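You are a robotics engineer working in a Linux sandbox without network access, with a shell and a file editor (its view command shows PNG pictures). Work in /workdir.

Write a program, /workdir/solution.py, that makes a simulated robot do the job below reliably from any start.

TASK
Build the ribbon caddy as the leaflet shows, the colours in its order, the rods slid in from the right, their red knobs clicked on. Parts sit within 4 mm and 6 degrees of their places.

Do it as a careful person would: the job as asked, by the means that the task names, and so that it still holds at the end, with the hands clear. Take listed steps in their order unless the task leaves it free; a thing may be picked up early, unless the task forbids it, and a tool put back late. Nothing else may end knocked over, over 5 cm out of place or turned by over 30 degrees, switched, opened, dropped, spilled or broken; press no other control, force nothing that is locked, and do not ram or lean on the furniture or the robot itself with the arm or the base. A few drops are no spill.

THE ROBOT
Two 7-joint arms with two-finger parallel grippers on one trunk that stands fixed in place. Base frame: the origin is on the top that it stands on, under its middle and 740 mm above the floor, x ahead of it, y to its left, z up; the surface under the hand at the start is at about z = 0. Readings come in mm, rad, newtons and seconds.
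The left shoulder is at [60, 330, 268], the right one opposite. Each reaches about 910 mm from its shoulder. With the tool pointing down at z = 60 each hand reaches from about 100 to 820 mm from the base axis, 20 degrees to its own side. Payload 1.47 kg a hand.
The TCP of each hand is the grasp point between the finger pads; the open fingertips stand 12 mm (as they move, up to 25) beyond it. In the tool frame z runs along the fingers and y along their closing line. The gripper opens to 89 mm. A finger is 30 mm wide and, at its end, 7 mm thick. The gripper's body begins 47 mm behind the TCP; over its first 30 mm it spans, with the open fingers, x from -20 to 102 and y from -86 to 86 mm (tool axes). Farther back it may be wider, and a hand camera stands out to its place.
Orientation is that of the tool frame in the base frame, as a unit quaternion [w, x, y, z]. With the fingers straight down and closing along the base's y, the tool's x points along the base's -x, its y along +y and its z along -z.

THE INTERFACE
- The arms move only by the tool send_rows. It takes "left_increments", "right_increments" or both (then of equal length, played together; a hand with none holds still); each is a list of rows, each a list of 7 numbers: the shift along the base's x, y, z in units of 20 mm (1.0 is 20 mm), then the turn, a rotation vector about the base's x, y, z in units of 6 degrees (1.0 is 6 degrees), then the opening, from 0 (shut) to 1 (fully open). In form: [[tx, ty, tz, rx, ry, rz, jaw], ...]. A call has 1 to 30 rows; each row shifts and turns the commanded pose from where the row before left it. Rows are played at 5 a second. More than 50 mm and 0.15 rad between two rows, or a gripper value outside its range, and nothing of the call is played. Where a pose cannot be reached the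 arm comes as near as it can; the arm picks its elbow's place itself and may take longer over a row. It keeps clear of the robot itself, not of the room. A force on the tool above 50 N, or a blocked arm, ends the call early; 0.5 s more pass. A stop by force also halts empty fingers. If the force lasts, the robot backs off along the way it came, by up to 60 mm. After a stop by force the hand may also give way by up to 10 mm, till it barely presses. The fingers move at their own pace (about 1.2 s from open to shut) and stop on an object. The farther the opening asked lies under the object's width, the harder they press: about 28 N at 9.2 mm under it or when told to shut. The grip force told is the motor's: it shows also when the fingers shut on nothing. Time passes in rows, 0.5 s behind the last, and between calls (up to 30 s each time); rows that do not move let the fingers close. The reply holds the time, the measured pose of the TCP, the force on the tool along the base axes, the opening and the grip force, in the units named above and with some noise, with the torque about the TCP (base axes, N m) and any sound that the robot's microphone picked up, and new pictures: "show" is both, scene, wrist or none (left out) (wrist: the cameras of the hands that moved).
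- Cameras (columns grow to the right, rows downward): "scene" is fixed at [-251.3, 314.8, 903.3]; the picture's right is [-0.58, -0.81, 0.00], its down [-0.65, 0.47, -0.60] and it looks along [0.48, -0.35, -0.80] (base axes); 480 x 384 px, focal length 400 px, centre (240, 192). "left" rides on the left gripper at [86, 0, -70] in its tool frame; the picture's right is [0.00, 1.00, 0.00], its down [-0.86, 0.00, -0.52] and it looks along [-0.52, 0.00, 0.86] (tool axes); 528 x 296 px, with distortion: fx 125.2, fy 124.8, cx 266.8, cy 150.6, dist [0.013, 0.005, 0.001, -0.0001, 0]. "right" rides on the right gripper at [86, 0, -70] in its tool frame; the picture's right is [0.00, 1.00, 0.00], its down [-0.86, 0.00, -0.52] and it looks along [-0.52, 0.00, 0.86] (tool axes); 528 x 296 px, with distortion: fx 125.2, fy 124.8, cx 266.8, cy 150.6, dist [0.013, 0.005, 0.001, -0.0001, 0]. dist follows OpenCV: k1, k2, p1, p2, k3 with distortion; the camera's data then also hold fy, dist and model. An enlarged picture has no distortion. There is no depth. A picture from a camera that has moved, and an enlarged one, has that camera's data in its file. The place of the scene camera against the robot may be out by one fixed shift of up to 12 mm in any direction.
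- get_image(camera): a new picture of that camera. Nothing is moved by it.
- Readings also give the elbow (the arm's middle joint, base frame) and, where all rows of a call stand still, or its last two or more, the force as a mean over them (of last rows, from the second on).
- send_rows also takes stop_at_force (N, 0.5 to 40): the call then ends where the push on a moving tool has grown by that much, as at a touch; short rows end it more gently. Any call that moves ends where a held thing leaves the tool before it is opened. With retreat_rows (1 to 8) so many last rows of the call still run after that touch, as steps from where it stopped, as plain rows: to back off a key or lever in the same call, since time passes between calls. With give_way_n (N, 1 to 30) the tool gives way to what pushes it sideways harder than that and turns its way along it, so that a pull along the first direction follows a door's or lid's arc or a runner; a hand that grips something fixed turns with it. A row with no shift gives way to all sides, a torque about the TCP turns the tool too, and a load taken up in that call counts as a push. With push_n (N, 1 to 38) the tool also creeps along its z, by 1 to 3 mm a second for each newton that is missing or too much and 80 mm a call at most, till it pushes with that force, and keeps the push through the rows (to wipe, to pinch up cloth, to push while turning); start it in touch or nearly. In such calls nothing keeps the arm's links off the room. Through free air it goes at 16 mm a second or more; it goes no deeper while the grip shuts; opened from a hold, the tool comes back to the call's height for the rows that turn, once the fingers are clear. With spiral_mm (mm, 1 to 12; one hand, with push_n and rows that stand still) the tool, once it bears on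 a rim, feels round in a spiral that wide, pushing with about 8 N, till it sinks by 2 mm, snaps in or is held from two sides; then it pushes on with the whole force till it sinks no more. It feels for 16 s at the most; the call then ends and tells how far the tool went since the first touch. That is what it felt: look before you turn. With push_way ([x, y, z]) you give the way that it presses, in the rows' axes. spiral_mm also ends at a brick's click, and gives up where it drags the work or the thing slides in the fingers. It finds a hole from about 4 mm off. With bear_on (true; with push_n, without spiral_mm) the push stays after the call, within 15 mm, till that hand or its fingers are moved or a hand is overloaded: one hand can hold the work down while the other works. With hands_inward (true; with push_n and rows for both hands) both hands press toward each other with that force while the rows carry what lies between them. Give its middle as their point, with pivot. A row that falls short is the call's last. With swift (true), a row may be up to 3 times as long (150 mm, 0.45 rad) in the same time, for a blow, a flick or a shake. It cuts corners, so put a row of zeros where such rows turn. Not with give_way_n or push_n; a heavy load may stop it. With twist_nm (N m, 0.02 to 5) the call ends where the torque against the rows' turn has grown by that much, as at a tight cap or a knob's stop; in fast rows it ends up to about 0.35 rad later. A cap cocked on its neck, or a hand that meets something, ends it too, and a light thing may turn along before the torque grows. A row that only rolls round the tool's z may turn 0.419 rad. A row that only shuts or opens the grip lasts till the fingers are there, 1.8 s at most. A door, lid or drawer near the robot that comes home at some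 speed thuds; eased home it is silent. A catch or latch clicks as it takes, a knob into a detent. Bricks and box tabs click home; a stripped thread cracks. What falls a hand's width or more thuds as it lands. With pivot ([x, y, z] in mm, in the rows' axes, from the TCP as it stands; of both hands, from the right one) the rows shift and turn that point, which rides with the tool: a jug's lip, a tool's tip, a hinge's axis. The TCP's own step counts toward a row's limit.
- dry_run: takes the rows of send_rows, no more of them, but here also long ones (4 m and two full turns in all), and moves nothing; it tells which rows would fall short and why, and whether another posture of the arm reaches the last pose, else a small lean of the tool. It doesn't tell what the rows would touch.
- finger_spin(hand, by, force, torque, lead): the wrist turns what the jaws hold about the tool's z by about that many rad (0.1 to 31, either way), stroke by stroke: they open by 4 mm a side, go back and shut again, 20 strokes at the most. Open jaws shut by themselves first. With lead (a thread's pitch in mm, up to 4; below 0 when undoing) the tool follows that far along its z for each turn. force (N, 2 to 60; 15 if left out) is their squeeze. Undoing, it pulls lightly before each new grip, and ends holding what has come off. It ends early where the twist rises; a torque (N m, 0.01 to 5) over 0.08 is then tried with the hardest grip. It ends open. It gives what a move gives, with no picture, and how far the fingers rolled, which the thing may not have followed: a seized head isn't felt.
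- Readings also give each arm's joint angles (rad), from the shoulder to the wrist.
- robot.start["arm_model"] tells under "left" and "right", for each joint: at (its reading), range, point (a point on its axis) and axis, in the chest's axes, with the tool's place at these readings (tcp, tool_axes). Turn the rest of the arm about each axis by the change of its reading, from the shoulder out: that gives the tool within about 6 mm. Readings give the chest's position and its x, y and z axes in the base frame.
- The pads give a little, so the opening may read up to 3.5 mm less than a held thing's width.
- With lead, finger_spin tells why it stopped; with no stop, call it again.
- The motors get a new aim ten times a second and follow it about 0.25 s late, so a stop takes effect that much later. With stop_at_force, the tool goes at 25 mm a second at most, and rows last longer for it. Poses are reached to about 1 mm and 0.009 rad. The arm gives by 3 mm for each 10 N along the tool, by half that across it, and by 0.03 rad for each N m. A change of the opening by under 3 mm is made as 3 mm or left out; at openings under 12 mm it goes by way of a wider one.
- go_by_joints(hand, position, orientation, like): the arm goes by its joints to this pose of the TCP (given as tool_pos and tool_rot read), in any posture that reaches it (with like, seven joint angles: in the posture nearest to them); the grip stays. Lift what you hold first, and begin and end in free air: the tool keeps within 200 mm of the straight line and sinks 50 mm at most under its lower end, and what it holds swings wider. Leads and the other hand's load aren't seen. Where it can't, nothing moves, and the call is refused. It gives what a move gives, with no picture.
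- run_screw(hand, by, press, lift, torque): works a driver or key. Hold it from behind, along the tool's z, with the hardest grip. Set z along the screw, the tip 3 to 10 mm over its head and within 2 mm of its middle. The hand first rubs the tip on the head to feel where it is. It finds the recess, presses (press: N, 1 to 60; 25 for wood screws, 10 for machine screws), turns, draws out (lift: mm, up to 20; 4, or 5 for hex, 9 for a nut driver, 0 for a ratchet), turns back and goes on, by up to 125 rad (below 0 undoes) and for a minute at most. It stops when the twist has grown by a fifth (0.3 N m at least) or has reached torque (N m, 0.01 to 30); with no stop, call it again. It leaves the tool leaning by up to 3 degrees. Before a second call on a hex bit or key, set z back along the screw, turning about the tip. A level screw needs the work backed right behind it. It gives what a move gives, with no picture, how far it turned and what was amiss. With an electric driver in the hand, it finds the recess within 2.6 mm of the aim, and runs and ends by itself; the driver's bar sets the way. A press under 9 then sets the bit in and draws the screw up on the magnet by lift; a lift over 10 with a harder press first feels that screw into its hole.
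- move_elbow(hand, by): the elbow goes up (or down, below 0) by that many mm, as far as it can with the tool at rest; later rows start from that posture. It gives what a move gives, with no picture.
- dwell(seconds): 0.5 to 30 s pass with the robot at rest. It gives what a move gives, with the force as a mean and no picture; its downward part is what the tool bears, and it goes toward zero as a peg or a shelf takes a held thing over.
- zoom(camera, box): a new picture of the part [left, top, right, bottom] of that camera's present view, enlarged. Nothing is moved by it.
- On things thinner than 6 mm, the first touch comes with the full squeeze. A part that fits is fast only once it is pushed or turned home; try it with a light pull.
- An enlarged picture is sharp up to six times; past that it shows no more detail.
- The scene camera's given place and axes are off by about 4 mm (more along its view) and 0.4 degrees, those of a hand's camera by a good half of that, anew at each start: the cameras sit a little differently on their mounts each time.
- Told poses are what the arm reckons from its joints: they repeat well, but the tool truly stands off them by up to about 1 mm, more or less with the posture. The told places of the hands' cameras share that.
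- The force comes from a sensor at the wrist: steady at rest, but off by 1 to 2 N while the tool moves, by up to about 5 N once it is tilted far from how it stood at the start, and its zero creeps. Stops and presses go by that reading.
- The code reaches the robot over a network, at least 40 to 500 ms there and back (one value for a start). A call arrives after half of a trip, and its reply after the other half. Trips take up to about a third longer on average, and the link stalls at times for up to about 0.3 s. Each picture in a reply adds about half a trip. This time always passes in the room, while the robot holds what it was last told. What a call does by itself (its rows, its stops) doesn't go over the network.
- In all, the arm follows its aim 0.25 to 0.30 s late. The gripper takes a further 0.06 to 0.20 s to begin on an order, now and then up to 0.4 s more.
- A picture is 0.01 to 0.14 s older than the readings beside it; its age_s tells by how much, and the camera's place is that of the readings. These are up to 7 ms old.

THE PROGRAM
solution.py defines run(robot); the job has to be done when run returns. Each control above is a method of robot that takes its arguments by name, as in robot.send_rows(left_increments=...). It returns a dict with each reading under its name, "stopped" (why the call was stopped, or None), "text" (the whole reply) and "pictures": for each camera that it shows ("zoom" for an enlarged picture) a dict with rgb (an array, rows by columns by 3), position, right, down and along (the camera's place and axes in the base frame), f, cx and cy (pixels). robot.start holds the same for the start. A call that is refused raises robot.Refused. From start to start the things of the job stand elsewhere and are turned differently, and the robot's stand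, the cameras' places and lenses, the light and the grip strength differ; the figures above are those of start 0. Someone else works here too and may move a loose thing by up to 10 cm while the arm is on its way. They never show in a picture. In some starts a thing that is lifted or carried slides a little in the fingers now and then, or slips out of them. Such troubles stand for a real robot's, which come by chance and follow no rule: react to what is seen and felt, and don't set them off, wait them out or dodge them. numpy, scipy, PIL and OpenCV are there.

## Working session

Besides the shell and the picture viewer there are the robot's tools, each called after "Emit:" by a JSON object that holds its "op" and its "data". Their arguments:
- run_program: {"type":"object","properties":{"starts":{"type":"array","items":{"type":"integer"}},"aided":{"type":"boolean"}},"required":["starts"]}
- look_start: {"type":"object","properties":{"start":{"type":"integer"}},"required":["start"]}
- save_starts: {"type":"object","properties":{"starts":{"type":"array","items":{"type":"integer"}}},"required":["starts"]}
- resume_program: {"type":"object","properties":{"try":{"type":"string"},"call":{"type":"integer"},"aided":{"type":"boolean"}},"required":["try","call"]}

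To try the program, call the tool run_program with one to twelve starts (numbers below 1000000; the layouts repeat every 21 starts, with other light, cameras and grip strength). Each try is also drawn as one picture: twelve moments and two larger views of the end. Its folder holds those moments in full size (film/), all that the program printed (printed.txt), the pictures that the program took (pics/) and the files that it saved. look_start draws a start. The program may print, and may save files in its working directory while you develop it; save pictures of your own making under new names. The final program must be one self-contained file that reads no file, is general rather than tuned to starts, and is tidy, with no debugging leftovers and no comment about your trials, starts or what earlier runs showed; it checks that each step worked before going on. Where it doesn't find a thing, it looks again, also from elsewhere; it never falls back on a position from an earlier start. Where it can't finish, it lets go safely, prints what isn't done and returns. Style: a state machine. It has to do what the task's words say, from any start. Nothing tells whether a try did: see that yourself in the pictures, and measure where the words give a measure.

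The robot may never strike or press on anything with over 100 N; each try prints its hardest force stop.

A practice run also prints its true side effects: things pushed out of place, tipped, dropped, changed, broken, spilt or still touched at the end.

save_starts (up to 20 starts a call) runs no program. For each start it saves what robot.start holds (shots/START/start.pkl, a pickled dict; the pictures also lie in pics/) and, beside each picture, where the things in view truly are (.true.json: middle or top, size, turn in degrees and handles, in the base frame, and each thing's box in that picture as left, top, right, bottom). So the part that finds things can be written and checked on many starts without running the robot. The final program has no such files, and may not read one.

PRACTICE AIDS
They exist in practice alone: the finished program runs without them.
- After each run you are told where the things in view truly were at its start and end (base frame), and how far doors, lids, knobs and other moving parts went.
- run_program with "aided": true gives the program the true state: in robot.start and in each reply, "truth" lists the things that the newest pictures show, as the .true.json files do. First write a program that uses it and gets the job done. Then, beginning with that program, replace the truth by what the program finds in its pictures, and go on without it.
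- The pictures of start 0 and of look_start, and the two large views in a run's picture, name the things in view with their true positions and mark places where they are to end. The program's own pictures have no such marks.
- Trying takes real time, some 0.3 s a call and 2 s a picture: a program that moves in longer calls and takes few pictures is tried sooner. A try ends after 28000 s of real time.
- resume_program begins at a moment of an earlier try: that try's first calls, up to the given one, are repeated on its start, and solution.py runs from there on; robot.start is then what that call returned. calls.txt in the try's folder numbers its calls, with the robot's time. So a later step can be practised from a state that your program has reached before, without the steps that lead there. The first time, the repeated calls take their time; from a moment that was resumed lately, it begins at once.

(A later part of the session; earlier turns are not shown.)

```bash
cd /workdir && grep -v "\['stops so far" runs/050_start94/log.txt | sed -n 150,185p | cut -c1-260; wc -l src/*.py
```

```text
   confirm white reel 0.95 fill 0.81 [-1.   -0.36  0.05  0.   -0.    0.51] d 48
   confirm white reel 1.00 fill 0.61 [ 0.05  0.13  0.08 -0.   -0.    0.11] d 49
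[301 505s] GRASP
   feel left 8 N short -0.3 off [ 0.39  0.05  0.32 -0.01  0.32 -0.09] F [ 0.3 -0.3 -0.5] M [0.06 0.05 0.  ] w 63.6
   confirm white reel 0.68 fill 0.56 [-0.26 -0.16  0.17 -0.   -0.   -0.16] d 50
[306 515s] CARRY
[307 517s] ALIGN
   confirm base 0.99 fill 0.97 [ 0.44 -0.13 -0.07  0.    0.    0.05] d 51
   feel left 6 N short 0.8 off [-0.06  0.65 -0.84  0.21  0.07  0.05] F [ 0.6 -0.2 -0.5] M [0.04 0.09 0.  ] w 53.4
   measure base 0.99 [-0.55  0.16 -0.23 -0.   -0.04 -0.05] part 1.00 fill 1.00 [ 0.    0.09  0.   -0.   -0.02  0.03] rel [39.08 38.9  90.39] lean [0. 0.] d [52, 53]
[311 521s] LOWER
   feel left 5 N short 5.3 off [ 0.3  -0.05 -5.29 -0.08 -0.08 -0.  ] F [-0.1 -0.6  0.2] M [0.07 0.07 0.  ] w 53.4
[318 533s] VERIFY
   measure base 0.99 [0.16 0.06 0.03 0.01 0.04 0.05] part 0.94 fill 1.00 [-0.26  0.02  1.02 -0.06  0.03 -0.01] rel [37.58 38.94 52.01] lean [0. 0.] d [54, 55]
   truth satin ribbon reel [-0.09  1.93 -0.22] 0.0 90
[320 533s] CHOOSE
  PLAN black reel [218. 294.  31.] -> black reel [314. -16.  51.] right grip 0 slant 15/0 [ 0.95  1.01  0.5   1.15 -0.22  1.2  -0.48] [ 0.89  0.09  0.    2.48 -0.    0.56 -0.68]
[320 533s] APPROACH
   confirm black reel 0.79 fill 0.96 [-0.82 -3.94  0.08  0.    0.   -0.59] d 56
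   confirm black reel 0.84 fill 0.95 [ 0.14  0.1   0.15 -0.    0.    0.18] d 57
[328 550s] GRASP
   feel right 8 N short 0.3 off [ 0.25  0.4  -0.3   0.01 -0.03  0.02] F [0.5 0.6 1.4] M [-0.08  0.03  0.05] w 64.4
   confirm black reel 0.95 fill 0.94 [-0.15 -0.34  0.31  0.    0.   -0.16] d 58
[333 559s] CARRY
[335 563s] ALIGN
   confirm base 0.97 fill 0.97 [ 0.15 -0.35  0.24 -0.   -0.   -0.01] d 59
   feel right 6 N short -0.5 off [ 0.43  0.13  0.49 -0.2   0.17  0.07] F [ 0.6 -0.5  1.1] M [0.06 0.1  0.03] w 53.4
   measure base 0.99 [ 0.09 -0.16 -0.07 -0.03 -0.03 -0.13] part 0.94 fill 0.99 [ 0.02 -0.    0.02 -0.    0.05  0.01] rel [73.28 39.84 86.56] lean [0. 0.] d [60, 61]
[339 566s] LOWER
   feel right 5 N short 4.8 off [ 0.34  0.02 -4.75  0.16 -0.    0.  ] F [ 0.3 -0.7  1.9] M [0.08 0.07 0.02] w 53.4
[346 579s] VERIFY
   measure base 0.93 [-0.18  0.07  0.11 -0.01 -0.04  0.16] part 0.77 fill 0.88 [ 0.39  0.02  0.22 -0.09 -0.25 -0.28] rel [76.71 38.72 51.07] lean [0. 0.] d [62, 63]
   truth satin ribbon reel [ 0.27 -0.09 -0.58] 0.0 90
[348 579s] CHOOSE
  PLAN red reel [353. 386.  31.] -> red reel [236. 136.  51.] left grip 0 slant 0/0 [-0.19 -0.15  0.    2.86  0.    0.43 -1.71] [ 0.83 -0.38  0.    2.97  0.    0.54 -0.74]
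[348 579s] APPROACH
   101 src/10_geom.py
   152 src/20_kin.py
   165 src/30_shapes.py
   306 src/40_view.py
   134 src/45_find.py
   243 src/50_arm.py
   151 src/55_room.py
   177 src/60_parts.py
   273 src/65_eyes.py
   263 src/70_plan.py
   440 src/80_job.py
  2405 total
```

```bash
cd /workdir && cat src/80_job.py
```

```text
# ---------------------------------------------------------------------------
# The job, as a state machine
# ---------------------------------------------------------------------------

class State(enum.Enum):
    """Each state is carried out by the method of Job with its name, which gives the next state."""

    SURVEY = enum.auto()
    CALIBRATE = enum.auto()
    FIND_PARTS = enum.auto()
    CHOOSE = enum.auto()
    CHOOSE_SITE = enum.auto()
    APPROACH = enum.auto()
    GRASP = enum.auto()
    CARRY = enum.auto()
    SET_DOWN = enum.auto()
    HAND_OVER = enum.auto()
    ALIGN = enum.auto()
    LOWER = enum.auto()
    SLIDE_ROD = enum.auto()
    PUSH_ROD = enum.auto()
    FIT_KNOB = enum.auto()
    CLICK_KNOB = enum.auto()
    VERIFY = enum.auto()
    REVIEW = enum.auto()
    INSPECT = enum.auto()
    RECOVER = enum.auto()
    FINISH = enum.auto()
    DONE = enum.auto()


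class Job:
    PATIENCE, PATIENCE_IN_ALL = 8, 40  # setbacks over one part, and over the whole job
    TOLERANCE = 3.5, 5.5  # mm, degrees

    def __init__(self, robot):
        self.room = Room(robot)
        self.eyes, self.planner = Eyes(self.room), Planner(self.room)
        self.base = Part(BASES, "oak")
        self.seats = leaflet_seats(self.base)
        self.parts = [Part(seat.kind, seat.colour) for seat in self.seats]
        self.room.things += [self.base, *self.parts, *(part.holder for part in self.parts)]
        self.is_calibrated = self.knows_table = self.base_is_set = False
        self.plan = self.setback = None
        self.setbacks = self.setbacks_in_all = 0

    def step(self, state):
        try:
            return getattr(self, state.name.lower())()
        except Setback as setback:
            print(f"{state.name}: {setback}")
            self.setback = setback
            self.knows_table &= not isinstance(setback, Lost)
            return State.RECOVER

    def open_seats(self):
        return [seat for seat in self.seats if all(part.seat is not seat for part in self.parts)]

    def candidates(self, seat):
        """The loose parts that suit the seat, nearest first."""
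        parts = [part for part in self.parts if (part.kind, part.colour) == (seat.kind, seat.colour) and not part.seat]
        return sorted(parts, key=lambda part: (not seat.has_entered(part), distance(part.pose, seat.pose)))

    def is_threaded(self, part):
        """Whether the part is a rod in the caddy or is held by one, so that it cannot be lifted out."""
        if part.seat and part.kind in (PANELS, REELS):
            return any(rod.kind is RODS and self.is_threaded(rod) and part.gap(moved_balls(rod.pose, ROD.balls)) < 0
                       for rod in self.parts)
        return part.pose is not None and any(seat.kind is part.kind and seat.has_entered(part) for seat in self.seats)

    def is_weary(self, beyond=0):
        return self.setbacks > self.PATIENCE + beyond or self.setbacks_in_all > self.PATIENCE_IN_ALL + beyond

    # -- Taking stock ---------------------------------------------------------

    def survey(self):
        """Picture the table and find the base on it."""
        eyes, base = self.eyes, self.base
        eyes.survey()
        if not self.room.furniture:
            eyes.find_furniture()
        chart = eyes.chart(eyes.views)
        if base not in self.room.loads() and not eyes.is_still_there(base, chart):
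            if not eyes.find(base, chart, base.pose):
                raise Lost(base, "was not found")
            base.pose = max((base.pose @ half for half in HALF_TURNS), key=lambda pose: pose[0, 1])
            self.base_is_set = any(part.seat for part in self.parts)
        return State.FIND_PARTS if self.is_calibrated else State.CALIBRATE

    def calibrate(self):
        self.eyes.calibrate(self.base)
        self.is_calibrated = True
        return State.FIND_PARTS

    def find_parts(self):
        """Find each part that is not, or no longer, where it was believed to be."""
        chart = self.eyes.chart(self.eyes.views)
        free = [part for part in self.parts if part not in self.room.loads() and not self.is_threaded(part)]
        doubted = self.setback and self.setback.doubted
        missing = {part: part.pose for part in free if part is doubted or not self.eyes.is_still_there(part, chart)}
        for part in missing:
            part.pose = None
        for part in sorted(missing, key=lambda part: (part.colour == "black", part.kind is KNOBS)):
            self.eyes.find(part, chart, missing[part])
        for part in missing:
            if part.pose is None:
                raise Lost(part, "was not found")
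        self.knows_table = True
        return State.CHOOSE

    # -- Deciding -------------------------------------------------------------

    def choose(self):
        """Plan the next step of the leaflet."""
        planner, seats = self.planner, self.open_seats()
        self.plan = None
        for arm in self.room.arms:
            if arm.load:
                grip_anew = (self.setbacks % (2 if arm.load.kind is KNOBS else 3) == 0 or self.is_weary()
                             or arm.load not in self.candidates(seats[0]))
                short = 15 * (arm.load.kind is RODS)  # a rod is let go before it is home
                self.plan = (not grip_anew and planner.onward(arm, seats[0], short)) or planner.put_down(arm)
                if not self.plan:
                    raise Setback(f"there is no place to put the {arm.load.name}")
                return State.CARRY
        if not seats:
            return State.INSPECT
        if self.is_weary():
            return State.FINISH
        if not self.base_is_set:
            return State.CHOOSE_SITE
        seat, parts = seats[0], self.candidates(seats[0])
        if seat.has_entered(parts[0]):
            return State.PUSH_ROD if seat.kind is RODS else State.CLICK_KNOB
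        self.plan = planner.first_move(parts, seat)
        if max(seat.misfit(parts[0])) < 6 and (self.setbacks % 2 or not self.plan):
            return State.REVIEW
        if not self.plan:
            raise Lost(parts[0], "cannot be gripped as it lies")
        return State.APPROACH

    def choose_site(self):
        """Plan to stand the base with its label towards the robot, unless it stands well as it is."""
        planner, base, options = self.planner, self.base, []
        self.eyes.read_label(base)
        for site in planner.sites(base):
            plan = None if site.pose is base.pose else planner.plan(base, site)
            if plan or site.pose is base.pose:
                options.append((self.rehearse(site), plan))
                if not options[-1][0]:
                    break
        if not options:
            raise Lost(base, "cannot be turned to face the robot")
        self.plan = min(options, key=lambda option: option[0])[1]
        self.base_is_set = not self.plan
        return State.APPROACH if self.plan else State.CHOOSE

    def rehearse(self, site):
        """How many steps would be left undone with the base at this site, as tried in thought."""
        present, self.base.pose = self.base.pose, site.pose
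        for seat in self.seats:
            plan = self.planner.first_move(self.candidates(seat), seat)
            if not plan:
                break
            plan.part.seat = seat
        undone, self.base.pose = len(self.open_seats()), present
        for part in self.parts:
            part.seat = None
        return undone

    # -- Fetching a part ------------------------------------------------------

    def approach(self):
        """Go over the part and see that it is still there."""
        plan, arm, part = self.plan, self.plan.arm, self.plan.part
        self.room.travel(arm, plan.pick_postures[0], plan.pick_postures)
        arm.set_opening(plan.grip.opening)
        self.eyes.confirm(part, arm, 7)
        arm.move(between(plan.hover(), plan.grasp(), 0.5))
        view = self.eyes.confirm(part, arm, 3)
        if part.kind is KNOBS:
            self.eyes.tell_ends(part, view)
        return State.GRASP

    def grasp(self):
        plan, arm, part = self.plan, self.plan.arm, self.plan.part
        hover = plan.hover()
        if arm.feel(plan.grasp(), 8, 25) > 2.5:
            raise Lost(part, "could not be reached by the fingers")
        self.eyes.confirm(part, arm, 2)
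        arm.set_opening(0)
        if abs(arm.width - plan.grip.width + 1) > 3:
            raise Lost(part, "was not gripped")
        arm.take(part, plan.grip, plan.first_turn)
        arm.move(part.kind.lift @ arm.pose, 40)
        arm.move(hover)
        return State.CARRY if plan.put_postures else State.CHOOSE

    def carry(self):
        plan = self.plan
        self.room.travel(plan.arm, plan.put_postures[0], plan.put_postures)
        return {Spot: State.SET_DOWN, Meeting: State.HAND_OVER, Seat: State.ALIGN}[type(plan.goal)]

    def set_down(self):
        """Put the load on the table."""
        plan, arm, part = self.plan, self.plan.arm, self.plan.part
        arm.move(plan.tool(45))
        if arm.feel(plan.tool(-12), 11 if part is self.base else 5, 15) > 12 + 20:
            raise Lost(part, "met something above the table")
        arm.let_go(plan.goal.pose)
        self.eyes.confirm(part, arm, 7)
        self.base_is_set = True
        return State.CHOOSE

    def hand_over(self):
        """Bring the other hand before the load that is held out, and see how that lies in the fingers."""
        self.plan = plan = self.plan.goal.taking
        arm, part = plan.arm, plan.part
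        self.room.drive(arm, self.room.route(arm, plan.pick_postures[0]))
        arm.set_opening(plan.grip.opening)
        arm.move(between(plan.hover(), plan.grasp(), 0.5))
        self.eyes.follow_slide(arm.other, [hand.look(part.corners()) for hand in self.room.arms])
        part.in_hand = inverse(arm.other.pose) @ part.pose
        return State.GRASP

    # -- Putting it in --------------------------------------------------------

    def align(self):
        """Bring the load before its seat, and measure where the two truly are."""
        plan, arm, part, base, eyes = self.plan, self.plan.arm, self.plan.part, self.base, self.eyes
        entry = plan.tool(plan.goal.run + 8 * (part.kind in (PANELS, REELS)))
        watcher = arm if part.kind is REELS else eyes.watch(plan, entry)
        eyes.confirm(base, watcher, 7)
        if arm.feel(entry, 6, 25) > 3:
            raise Lost(part, "met something on the way to its seat")
        views = eyes.pictures(arm, part, base, part.kind in (REELS, KNOBS))
        if watcher is not arm:
            views += eyes.pictures(watcher, part, base, part.kind in (RODS, KNOBS))
        if part.kind is RODS:  # the hand that holds a rod does not see its tip
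            views += eyes.pictures(eyes.watch(plan, entry, views[-1:]), part, base, True)
        believed = part.pose
        eyes.follow_slide(arm, views)
        if not eyes.measure(part, base, slide_doubt(part, 4.0), views):
            raise Setback(f"the {part.name} is not seen clearly before its seat")
        part.in_hand = inverse(arm.pose) @ part.pose
        if distance(believed, part.pose) > 4.5 or angle_between(believed, part.pose) > 4:
            raise Setback(f"the {part.name} has slid in the fingers")
        return {RODS: State.SLIDE_ROD, KNOBS: State.FIT_KNOB}.get(part.kind, State.LOWER)

    def lower(self):
        """Lower a panel, reel or bar into its seat."""
        plan, arm, part, seat = self.plan, self.plan.arm, self.plan.part, self.plan.goal
        if part.kind is BARS:
            self.pass_reels()
        else:
            arm.settle(plan.tool(min(seat.run - 8, 21)))
        if not self.sinks_to(-4):
            arm.search(seat.way)
            if not self.sinks_to(-4):
                raise Setback(f"the {part.name} stopped {seat.shortfall(part):.0f} mm short")
        arm.let_go(seat.pose)
        return State.REVIEW if part.kind is BARS else State.VERIFY  # the hand over a bar sees only one end of it

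    def pass_reels(self):
        """Take the finger behind a bar down midway between two reels, where it just fits; then line the bar up."""
        plan, arm, seat = self.plan, self.plan.arm, self.plan.goal
        off_middle = place(seat.pose @ plan.last_turn @ plan.grip.pose) - place(plan.tool(0))
        aside = seat.pose[:3, 0] * (off_middle @ seat.pose[:3, 0])
        arm.settle(shift(aside) @ plan.tool(21))
        self.sinks_to(10.5)
        arm.feel(shift(-aside) @ arm.pose, 5, 12)

    def sinks_to(self, short):
        """Press the load gently towards this shortfall, and again after each touch as long as it gets on.

        Tells whether it is home.
        """
        arm, seat, before = self.plan.arm, self.plan.goal, np.inf
        while max(short, 0) + 2.5 < seat.shortfall(arm.load) < before - 1:
            before = seat.shortfall(arm.load)
            arm.feel(shift((before - short) * seat.way) @ arm.pose, 5, 12)
        return seat.shortfall(arm.load) <= 2.5

    def slide_rod(self):
        """Lead a rod in until the caddy bears it."""
        plan, arm, rod, seat = self.plan, self.plan.arm, self.plan.part, self.plan.goal
        arm.settle(plan.dipped(252))
        arm.thread([plan.dipped(back) for back in np.linspace(252, 85, 8)], 4)
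        short = seat.shortfall(rod)
        if short > 125:
            arm.thread([plan.dipped(back) for back in np.linspace(short, seat.run, 6)], 15)
            raise Setback(f"the rod stopped {short:.0f} mm short")
        arm.let_go(shift(-short * seat.way) @ seat.pose)
        return State.PUSH_ROD

    def push_rod(self):
        """Push the rod home with the shut fingers: loose, it finds its own way through the last holes."""
        seat = self.open_seats()[0]
        rod = self.candidates(seat)[0]
        pushes = (push for arm in self.room.arms[::-1] for push in self.planner.pushes(rod, seat, arm))
        self.plan = push = next(pushes, None)
        arm = self.get_behind(push)
        arm.thread([between(arm.pose, push.home, share) for share in np.linspace(0, 1, 4)], 4)
        short = (place(push.home) - place(arm.pose)) @ seat.way
        rod.pose = shift(-short * seat.way) @ seat.pose
        arm.withdraw(-seat.way)
        if short > 3:
            raise Setback(f"the rod stopped {short:.0f} mm short")
        return State.VERIFY

    def fit_knob(self):
        """Stick a knob on the tip of its rod, with the other hand behind the rod's head."""
        plan, arm, knob, seat = self.plan, self.plan.arm, self.plan.part, self.plan.goal
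        backing = self.planner.backing(self.rod_of(seat), plan, plan.put_postures[1:])
        backer = self.get_behind(backing)
        backer.feel(shift(-1.5 * seat.way) @ backing.home, 4, 12)
        high = shift(0, 0, 0.4)  # the rod can give upwards, but not downwards
        arm.settle(high @ plan.tool(20))
        arm.clicked = False
        arm.feel(high @ plan.tool(0), 10, 10)
        short = seat.shortfall(knob)
        arm.ease(-seat.way)
        backer.withdraw(seat.way)
        if short > 8:
            arm.move(plan.tool(seat.run), 30)
            raise Setback("the knob missed the rod")
        arm.let_go(shift(-short * seat.way) @ seat.pose)
        return State.CLICK_KNOB

    def click_knob(self):
        """Press knob and rod together between the shut fingers of both hands, which push harder than a grip holds."""
        seat = self.open_seats()[0]
        knob = self.candidates(seat)[0]
        self.plan, backing = self.planner.pinch(knob, seat, self.rod_of(seat))
        self.room.travel(self.plan.arm, self.plan.postures[0])
        backer, arm = self.get_behind(backing), self.get_behind(self.plan)
        backer.feel(shift(-1.5 * seat.way) @ backing.home, 4, 12)
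        arm.press_against_other(seat.way, 32)
        arm.withdraw(-seat.way)
        backer.withdraw(seat.way)
        if not arm.clicked:
            raise Setback("the knob did not click")
        knob.pose = seat.pose
        return State.VERIFY

    def rod_of(self, knob_seat):
        return next(part for part in self.parts if part.kind is RODS and part.seat.point[1] == knob_seat.point[1])

    def get_behind(self, push):
        """Bring the shut fingers to where the push begins; gives their arm."""
        if not push:
            raise Setback("no hand can get behind the rod")
        self.room.travel(push.arm, push.postures[0], push.postures)
        push.arm.set_opening(0)
        if push.arm.feel(push.behind, 5, 25) > 2.5:
            raise Setback(f"the fingers did not get behind the {push.part.name}")
        return push.arm

    # -- Checking -------------------------------------------------------------

    def sits_well(self, part, seat, views):
        part.pose = seat.pose
        seen = self.eyes.measure(part, self.base, level_doubt(part, 2.0, 1.5, 2.0), views)
        return seen and all(np.less(seat.misfit(part), self.TOLERANCE))

    def verify(self):
        """See from the hand that put it there that the part sits in its seat."""
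        arm, part, seat = self.plan.arm, self.plan.part, self.plan.goal
        views = [arm.look(self.base.corners(), 1.05)]
        views.append(arm.look(part.corners(), 1.2, views[0].offset))
        if not self.sits_well(part, seat, views):
            return State.REVIEW
        part.seat, self.setbacks = seat, 0
        return State.CHOOSE

    def review(self):
        """Look from two more sides at a part that may or may not sit in its seat."""
        seat = self.open_seats()[0]
        part = self.candidates(seat)[0]
        if not self.sits_well(part, seat, self.review_views(seat)):
            raise Lost(part, "does not sit in its seat")
        part.seat, self.setbacks = seat, 0
        return State.CHOOSE

    def review_views(self, seat):
        """Two new views of the seat, with the base fitted to them."""
        eyes, base = self.eyes, self.base
        views = eyes.close_views(apply(seat.pose, seat.kind.shape.middle), 180)
        best_fit(base, level_doubt(base), nearby(base.pose, 12), views, eyes.in_sight(), 7)
        return views

    def inspect(self):
        """Look the finished caddy over from both its ends, and more closely where that leaves a doubt."""
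        self.plan, views = None, []
        for end in (0, 180):
            azimuths = [(heading(self.base.pose[:3, 0]) + end + off, abs(off)) for off in (0, 25, -25, 50, -50)]
            arm = self.eyes.go_and_see(self.base.corners(), around(azimuths, ((150, 250), (110, 290))))
            views.append(arm.look(np.vstack([part.corners() for part in (self.base, *self.parts)]), 1.05))
        for part in self.parts:
            if not (self.still_sits(part, views) or self.still_sits(part, self.review_views(part.seat))):
                print(f"The {part.seat.name} no longer seems to sit well.")
        return State.FINISH

    def still_sits(self, part, views):
        seat = part.seat
        sits, part.seat = self.sits_well(part, seat, views), seat
        return sits

    # -- Setbacks, and the end ------------------------------------------------

    def recover(self):
        """Get the hands clear, then look again or plan anew."""
        self.setbacks, self.setbacks_in_all = self.setbacks + 1, self.setbacks_in_all + 1
        if self.is_weary(beyond=3):
            return State.FINISH
        if self.plan:
            self.planner.failed[self.plan.choice()] += self.setback.blame
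        for arm in self.room.arms:
            arm.get_clear()
        return State.CHOOSE if self.knows_table or self.is_weary() else State.SURVEY

    def finish(self):
        """Leave the hands empty and clear of the work, and tell what is not done."""
        for arm in self.room.arms:
            try:
                if arm.load:
                    arm.feel(shift(0, 0, -arm.load.lowest() - 10) @ arm.pose, 10, 25)
                    arm.let_go(arm.load.pose)
                self.room.travel(arm, arm.parked)
            except Setback as setback:
                print(f"FINISH: {setback}")
        missing = ", ".join(seat.name for seat in self.open_seats())
        print(f"Not done: {missing}." if missing else "The ribbon caddy is built.")
        return State.DONE


def run(robot):
    job, state = Job(robot), State.SURVEY
    while state is not State.DONE:
        state = job.step(state)
```

```bash
cd /workdir && grep -n "stops so far" runs/050_start94/log.txt | head -2 | cut -c1-600; sed -n 326,336p runs/050_start94/calls.txt | cut -c1-300; cat runs/050_start94/printed.txt | cut -c1-300 | tail -20
```

```text
173:   TEXT 331 send_rows stopped in row 1 (right hand): the force on the tool passed its limit at 50 N (the readings are from after the stop); the commanded pose is now the measured one ['stops so far: 1, the hardest at 50 N']
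174:   TEXT 332 send_rows  ['stops so far: 1, the hardest at 50 N']
326 547.3 s zoom
327 549.8 s send_rows
328 549.8 s zoom
329 553.2 s send_rows
330 553.2 s zoom
331 555.0 s send_rows
332 556.6 s send_rows
333 559.4 s send_rows
334 561.2 s go_by_joints
335 562.8 s go_by_joints
336 562.9 s zoom
GRASP: the end panel slipped out of the fingers
GRASP: the yellow reel slipped out of the fingers
GRASP: the rod slipped out of the fingers
GRASP: the knob slipped out of the fingers
CHOOSE: the knob cannot be gripped as it lies
CHOOSE: the knob cannot be gripped as it lies
GRASP: the slotted bar slipped out of the fingers
The ribbon caddy is built.
```

```bash
cd /workdir && cat src/50_arm.py
```

```text
# ---------------------------------------------------------------------------
# The robot: readings, moves and pictures
# ---------------------------------------------------------------------------

CARRY_HEIGHT = 108.0


def hover_over(tool, rise, backwards=0.5):
    """Where the open fingers come from and go back to: higher by rise, in the plane of their pads."""
    closing = tool[:3, 1]
    way = Z - closing * closing[2] - backwards * tool[:3, 2]
    return shift(way * rise / way[2]) @ tool


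class Setback(Exception):
    """A step did not work; the state machine decides what to do about it."""

    blame = 12.0  # what it adds to the cost of trying the step in the same way again
    doubted = None


class OutOfReach(Setback):
    """An arm could not get to where it was sent."""

    blame = 80.0

    def __init__(self, arm):
        super().__init__(f"the {arm.side} hand could not reach its aim")


class Refusal(Setback):
    """The robot refused a call and did not move."""


class Lost(Setback):
    """Things are not where they were believed to be, so the table has to be looked over again."""

    def __init__(self, part, how):
        super().__init__(f"the {part.name} {how}")
        self.doubted = part


class Arm:
    """One arm with its gripper and its camera."""

    def __init__(self, robot, side):
        start = robot.start
        self.robot, self.side = robot, side
        self.kinematics = Kinematics(start["arm_model"][side], np.round(start["chest position"]))
        self.outward = np.sign(self.kinematics.shoulder[1])
        x, y, _ = self.kinematics.shoulder + (280, self.outward * 280, 0)
        self.parked = next(self.kinematics.postures(tool_down(x, y, 360, self.outward * 90)))
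        self.other = None
        self.load = None
        self.clicked = False
        self._read(start)
        self.opening = self.width
        self.lens = start["pictures"][side]
        self.picture_size = np.array(self.lens["rgb"].shape[1::-1], float)
        self.told_mount = inverse(self.pose) @ camera_pose(self.lens)
        self.mount = Offset(Offset.MOUNT)
        self.table_tint = TABLE_TINT

    def _read(self, reply):
        w, x, y, z = reply[self.side + "_tool_rot"]
        self.pose = shift(reply[self.side + "_tool_pos"])
        self.pose[:3, :3] = Rotation.from_quat([x, y, z, w]).as_matrix()
        self.joints = np.array(reply[self.side + "_joint angles"])
        self.width = reply[self.side + "_width"]
        self.force = np.array(reply[self.side + "_contact_force"])
        if self.load:
            self.load.pose = self.pose @ self.load.in_hand

    def call(self, control, **arguments):
        """Use a control of the robot and take the readings of both arms from its reply."""
        try:
            reply = getattr(self.robot, control)(**arguments)
        except self.robot.Refused as refusal:
            raise Refusal(f"{control} was refused: {refusal}") from refusal
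        self._read(reply)
        self.other._read(reply)
        self.clicked |= bool(re.search(r"heard:.*(snap|click)", reply["text"]))
        for arm in (self, self.other):
            if arm.load and arm.width < arm.load.grip.width - 5:
                part, arm.load = arm.load, None
                raise Lost(part, "slipped out of the fingers")
        return reply

    def gripper(self):
        return Thing("gripper", gripper_shape(round(self.width)), pose=self.pose)

    def rest(self, seconds=0.5):
        return self.call("dwell", seconds=seconds)

    def rows(self, start, end, speed):
        """Equal rows along the straight line between two poses."""
        way, rotvec = place(end) - place(start), rotvec_between(start, end)
        count = int(np.clip(np.ceil(max(np.linalg.norm(way) / (speed / 5), np.linalg.norm(rotvec) / 0.06)), 1, 28))
        return [[*(way / count / 20).tolist(), *(np.degrees(rotvec) / count / 6).tolist(), self._jaw()]] * count

    def still_rows(self, count):
        return [[0.0] * 6 + [self._jaw()]] * count

    def _jaw(self):
        return float(np.clip(self.opening / FULL_OPENING, 0, 1))

    def play(self, rows, **options):
        return self.call("send_rows", **{self.side + "_increments": rows}, **options)

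    def glide(self, target, speed=100.0, **options):
        """Go straight to the target; tells why the move was stopped, or None."""
        return self.play(self.rows(self.pose, target, speed) + self.still_rows(2), **options)["stopped"]

    def move(self, target, speed=100.0):
        """Go straight to the target through free air."""
        for _ in range(2):
            stopped = self.glide(target, speed)
            if stopped:
                raise Setback(stopped)
            if distance(self.pose, target) < 3 and angle_between(self.pose, target) < 2:
                return
        raise OutOfReach(self)

    def settle(self, target):
        """Go straight to the target through free air and take out what error remains."""
        self.move(target, 60.0)
        for _ in range(3):
            if distance(self.pose, target) < 0.3 and angle_between(self.pose, target) < 0.15:
                return
            self.glide(between(self.pose, target, 0.7))

    def feel(self, target, force, speed=15.0):
        """Go towards the target till the tool meets this force; tells by how far it stopped short."""
        way = unit(place(target) - place(self.pose))
        reply = self.play(self.rows(self.pose, target, speed) + self.still_rows(2), stop_at_force=force)
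        if "out of reach" in reply["text"]:
            raise OutOfReach(self)
        return float((place(target) - place(self.pose)) @ way)

    def thread(self, poses, force):
        """Follow poses from the first, where the tool stands, unless it meets this force; tells if it got through."""
        for start, end in itertools.pairwise(poses):
            start = shift(0.5 * (place(self.pose) - place(start))) @ start
            if self.play(self.rows(start, end, 20.0) + self.still_rows(1), stop_at_force=force)["stopped"]:
                return False
        return True

    def press_against_other(self, way, most):
        """Push this way, giving to sideways forces while the other hand stands its ground, till there is a click."""
        other, stand, unloaded = self.other, self.other.pose, self.force
        for _ in range(25):
            force = self.force - unloaded
            if self.clicked or -force @ way > most:
                return
            steps = {self: 2.5 * way + 0.2 * (force - way * (force @ way)), other: place(stand) - place(other.pose)}
            self.call("send_rows", **{arm.side + "_increments": arm.rows(np.eye(4), shift(step), 100.0)
                                      + arm.still_rows(4) for arm, step in steps.items()})

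    def ease(self, way):
        """Give way to the push that the tool feels along this way."""
        give = 0.4 * np.clip(self.force @ way - 1, 0, 35)
        self.play(self.rows(np.eye(4), shift(give * way), 40.0) + self.still_rows(2))

    def withdraw(self, way):
        """Back off this way from what the shut fingers push, then rise clear."""
        self.ease(way)
        self.move(shift(10 * way) @ self.pose, 40.0)
        self.move(hover_over(self.pose, 80))

    def take(self, part, grip, part_turn):
        """Make the part between the shut fingers the load; the other hand, if it holds it too, lets go."""
        part.in_hand, part.grip, self.load = inverse(self.pose) @ part.pose @ part_turn, grip, part
        if self.other.load is part:
            self.other.load = None
            self.other.get_clear()

    def let_go(self, pose):
        """Leave the load where it now rests, at this pose, and rise clear of it."""
        part, self.load = self.load, None
        part.pose = pose
        self.set_opening(part.grip.width + 5)
        self.move(hover_over(self.pose, CARRY_HEIGHT - part.lowest()))

    def get_clear(self):
        """Rise from among the things on the table, or from what the other hand holds, with nothing but the load."""
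        rise = CARRY_HEIGHT - (self.load.lowest() if self.load else self.pose[2, 3] - 30)
        if self.other.load and self.other.load.gap(moved_balls(self.pose, finger_balls(self.width))) < 40:
            rise = max(rise, 60)
        if rise < 5:
            return
        if not self.load and self.opening < self.width - 3:
            self.set_opening(self.width + 6)
        top = shift(0, 0, rise) @ self.pose if self.load else hover_over(self.pose, rise)
        try:
            self.move(top, 50.0)
        except OutOfReach:
            self.move(shift(0.5 * rise * unit((place(top) - self.kinematics.shoulder) * (1, 1, 0))) @ top, 50.0)

    def search(self, way):
        """Feel round for the opening that the load has missed, and press it in."""
        self.play(self.still_rows(10), push_n=6, push_way=way.tolist(), spiral_mm=2.5)
        self.ease(-way)

    def set_opening(self, width):
        self.opening = width
        self.play(self.still_rows(4))

    def swing(self, joints, piece=1.3):
        """Go to a posture along the straight line between joint angles; in shorter pieces where one is refused."""
        pieces = int(np.abs(joints - self.joints)[:6].max() / piece) + 1 + (piece < 1)
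        for posture in np.linspace(self.joints, joints, pieces + 1)[1:]:
            pose = self.kinematics.tool_pose(posture)
            x, y, z, w = Rotation.from_matrix(pose[:3, :3]).as_quat().tolist()
            try:
                stopped = self.call("go_by_joints", hand=self.side, position=place(pose).tolist(),
                                    orientation=[w, x, y, z], like=posture.tolist())["stopped"]
            except Refusal:
                if piece > 0.2:
                    self.swing(posture, piece / 3)
                else:
                    self.move(pose)
            else:
                if stopped:
                    raise Setback(stopped)

    def pixels(self, points, pose):
        """Roughly where the hand's camera would show these points, with the tool at this pose."""
        local = apply(inverse(pose @ self.told_mount), np.atleast_2d(points))
        return self.lens["f"] * local[:, :2] / np.maximum(local[:, 2:], 10) + (self.lens["cx"], self.lens["cy"])

    def look(self, points, border=1.15, offset=None):
        """A picture from the hand's camera, enlarged as far as it still shows all these points."""
        pixels, size = self.pixels(points, self.pose), self.picture_size
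        low, high = np.clip(pixels.min(0), 0, size), np.clip(pixels.max(0), 0, size)
        half = size / 2 * np.clip(border * ((high - low) / size).max(), 1 / 6, 0.9)
        middle = np.clip((low + high) / 2, half, size - half)
        try:
            reply = self.robot.zoom(camera=self.side, box=np.r_[middle - half, middle + half].tolist())
        except self.robot.Refused as refusal:
            raise Refusal(f"zoom was refused: {refusal}") from refusal
        return View(reply["pictures"]["zoom"], self, offset)
```

```bash
cd /workdir && ls runs/050_start94 | head -20; ls runs/050_start94/pics | sort -V | sed -n 55,62p; cat src/60_parts.py
```

```text
calls.txt
d001.jpg
d001.pkl
d002.jpg
d002.pkl
d003.jpg
d003.pkl
d004.jpg
d004.pkl
d005.jpg
d005.pkl
d006.jpg
d006.pkl
d007.jpg
d007.pkl
d008.jpg
d008.pkl
d009.jpg
d009.pkl
d010.jpg
103_zoom.json
103_zoom.png
106_zoom.json
106_zoom.png
116_zoom.json
116_zoom.png
123_zoom.json
123_zoom.png
# ---------------------------------------------------------------------------
# The parts, how they are gripped and where the leaflet puts them
# ---------------------------------------------------------------------------

class Grip:
    """A way to hold a part: the tool's pose in the part's frame, and the openings that go with it."""

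    def __init__(self, point, yaw, lean, depth, width, room, penalty=0.0, roll=0.0):
        """The fingertips go depth beyond the point; before and after, the fingers stand room wider than the part."""
        self.pose = tool_down(*point, yaw) @ turn(X, roll) @ turn(Y, lean) @ shift(0, 0, depth - fingertip(width - 2))
        self.width, self.opening, self.penalty = width, width + room, penalty


def corner_depth(reach, lean):
    """How deep a leaning finger goes if its lower corner is to get this far down."""
    return (reach - 15 * abs(np.sin(np.radians(lean)))) / np.cos(np.radians(lean))


def end_grip(way, lean, flip, below, penalty):
    """A grip on a round end that is led along x, either way: the fingers stay behind x = 0 and go below the axis."""
    sine, cosine = np.sin(np.radians(lean)), np.cos(np.radians(lean))
    point = (-way * (2.5 + 15 * cosine), 0, 15 * sine - below)
    return Grip(point, 180 * flip, lean * way * (-1 if flip else 1), 0, 24, 14, penalty)


class Stance:
    """A way in which a part rests, the height at which it is then best told from above, and what it lies in."""

    def __init__(self, pose, height, holder=None):
        self.pose, self.height, self.holder = pose, height, holder

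    def centred(self, shape):
        """The pose that has the shape in this stance with its middle above the origin."""
        return shift(-apply(self.pose, shape.middle) * (1, 1, 0)) @ self.pose


class Kind:
    """What the parts of one sort have in common."""

    def __init__(self, name, shape, grips, turns, stances, way=-Z, run=0.0, leading=None, edge_colour=None):
        """The turns leave a part looking the same. It is laid out in the first of the stances, and may come to the
        others by a fall. It goes into its seat along way, over the length of run, with the leading points first."""
        self.name, self.shape, self.grips, self.turns, self.stances = name, shape, grips, turns, stances
        self.way, self.run, self.leading, self.edge_colour = way, run, leading or [shape.middle], edge_colour
        self.lift = shift(0, 0, 20 if stances[0].holder else 4)


LEANS = (0, 15, -15, 30, -30, 45, -45)
HALF_TURNS = [np.eye(4), turn(Z, 180)]
ROLLS = [turn(X, angle) for angle in range(0, 360, 15)]

BASES = Kind(
    "base", BASE,
    grips=[Grip((0, row, 34), yaw, 0, 8.5, 53, 9) for row in (-ROW, ROW) for yaw in (0, 180)],
    turns=[np.eye(4)], stances=[Stance(np.eye(4), 22)])
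PANELS = Kind(
    "end panel", PANEL,
    grips=[Grip((0, 0, 52), 90, lean, corner_depth(18, lean), 12, 16) for lean in LEANS]
    + [Grip((0, y, 22), yaw, lean, corner_depth(4.5, lean), 19.5, 10, 2 * abs(lean), roll=90)
       for lean in LEANS[:3] for y in (-93, 93) for yaw in (90, -90)],
    turns=HALF_TURNS, run=24,
    stances=[Stance(shift(0, 0, 6), 68, PANEL_RACK), Stance(np.eye(4), 62), Stance(shift(0, 0, 6) @ turn(Y, 90), 11)])
REELS = Kind(
    "reel", REEL,
    grips=[Grip((0, 0, 0), 0, lean, corner_depth(13, lean), 54, 10) for lean in LEANS]
    + [Grip((side * out, 0, 0), 0, -side * lean, corner_depth(13, lean), 54, 10, 30)
       for side in (1, -1) for lean, out in ((30, 11), (45, 6))]
    + [Grip((0, 0, 0), 90, 0, depth, 22, 8, 30 - 2 * depth) for depth in (0, -10)],
    turns=[half @ roll for half in HALF_TURNS for roll in ROLLS], run=30,
    stances=[Stance(shift(0, 0, 31), 46, TRAY), Stance(shift(0, 0, 27), 42), Stance(shift(0, 0, 11) @ turn(Y, 90), 21)])
RODS = Kind(
    "rod", ROD,
    grips=[end_grip(-1, lean, flip, below, 13 - below) for lean in (0, 15) for flip in (0, 1) for below in (13, 9)],
    turns=ROLLS, way=-X, run=262, leading=[(-235, 0, 0)], edge_colour="shaded beech",
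    stances=[Stance(shift(0, 0, 17), 17, ROD_RACK), Stance(shift(0, 0, 12) @ turn(Y, -1.7), 8.5)])
KNOBS = Kind(
    "knob", KNOB,
    grips=[end_grip(1, lean, flip, below, penalty) for flip in (0, 1)
           for lean, below, penalty in ((30, 19, 0), (45, 21, 0), (60, 22, 0), (90, 15, 0), (0, 9, 20), (-30, 4, 40))]
    + [Grip((-11, 0, 0), yaw, lean, corner_depth(9, lean), 22, 10, 50) for yaw in (90, -90) for lean in (0, 30, -30)],
    turns=ROLLS, way=X, run=36, edge_colour="rosy",
    stances=[Stance(turn(Y, 90), 13), Stance(shift(0, 0, 12), 14), Stance(shift(0, 0, 22) @ turn(Y, -90), 19)])
BARS = Kind(
    "slotted bar", BAR,
    grips=[Grip((x, 0, 24), 0, lean, corner_depth(depth + abs(lean) / 8, lean), 10, room, penalty + 2 * abs(lean))
           for leans, depth, room, penalty in (((0,), 15, 14, 0), (LEANS, 10, 14, 5), (LEANS, 10, 5, 60))
           for lean in leans for x in (-19, 19)]
    + [Grip((x, 0, 12), yaw, lean, corner_depth(3.5, lean), 24, 10, 2 * abs(lean), roll=90)
       for lean in LEANS[:5] for x in (-75, 75) for yaw in (0, 180)],
    turns=HALF_TURNS, run=45, leading=[(-128, 0, 12), (128, 0, 12)], edge_colour="glossy walnut",
    stances=[Stance(np.eye(4), 20), Stance(shift(0, 0, 5) @ turn(X, 90), 9)])


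class Part(Thing):
    """A part of the caddy. Its pose is None while it is not known, and follows the base while it has a seat."""

    def __init__(self, kind, colour, pose=None):
        super().__init__(f"{colour} {kind.name}" if kind is REELS else kind.name, kind.shape, colour, pose)
        self.kind, self.edge_colour = kind, kind.edge_colour or colour
        self.in_hand = self.grip = None
        self.holder = Thing("holder", kind.stances[0].holder)

    @property
    def pose(self):
        return self.seat.pose @ self.lean.pose if self.seat else self.loose_pose

    @pose.setter
    def pose(self, pose):
        self.seat, self.loose_pose, self.lean = None, pose, Offset(Offset.LEAN)

    @property
    def carrier(self):
        return self.seat.base if self.seat and self.kind is PANELS else None

    def is_long(self):
        """A picture tells well how a long part is turned, but less well whether it has moved along its length."""
        return self.shape.radius > 50


class Spot:
    """A place to put a part down on the table."""

    def __init__(self, pose):
        self.pose, self.way, self.run = pose, -Z, 15.0


class Meeting(Spot):
    """A place in the air where one hand holds a part out, with the other hand's plan for taking it."""

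    taking = None


class Seat:
    """A place in the caddy for a part of this kind and colour."""

    def __init__(self, name, kind, colour, base, point):
        self.name, self.kind, self.colour, self.base, self.point = name, kind, colour, base, point
        self.run = kind.run

    @property
    def pose(self):
        return self.base.pose @ shift(self.point)

    @property
    def way(self):
        return self.base.pose[:3, :3] @ self.kind.way

    def shortfall(self, part):
        """How far the part has yet to go along the way in."""
        return float((place(self.pose) - place(part.pose)) @ self.way)

    def misfit(self, part, back=0.0):
        """By how many mm and degrees the part is off its place, or off the place that far back on the way in."""
        pose = shift(-back * self.way) @ self.pose
        axes = 1 if len(self.kind.turns) > 2 else 3
        cosine = np.abs(np.diag(pose[:3, :3].T @ part.pose[:3, :3]))[:axes].min()
        points = BARS.leading if self.kind is BARS else [part.shape.middle]
        return cdist(apply(part.pose, points), apply(pose, points)).min(1).max(), np.degrees(np.arccos(min(cosine, 1)))

    def has_entered(self, part):
        """Whether a rod or knob is so far in that it only needs pushing."""
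        back = self.shortfall(part)
        return self.kind in (RODS, KNOBS) and -6 < back < self.run / 2 and self.misfit(part, back)[0] < 6


def leaflet_seats(base):
    """The seats in the order of the leaflet's steps, seen from the side of the base with the red label."""
    rows = (("back", 1, ("blue", "purple", "pink", "white", "black")),
            ("front", -1, ("red", "orange", "yellow", "green", "teal")))
    seats = [Seat(f"{end} panel", PANELS, "cream", base, (x, 0, 12)) for end, x in (("left", -109), ("right", 109))]
    seats += [Seat(f"{colour} reel", REELS, colour, base, (38 * k - 76, side * ROW, 51))
              for _, side, colours in rows for k, colour in enumerate(colours)]
    seats += [Seat(f"{row} rod", RODS, "beech", base, (115, side * ROW, 52.5)) for row, side, _ in rows]
    seats += [Seat(f"{row} knob", KNOBS, "red", base, (-115, side * ROW, 52.5)) for row, side, _ in rows]
    return seats + [Seat(f"{row} bar", BARS, "walnut", base, (0, side * 80, 28)) for row, side, _ in rows]
```

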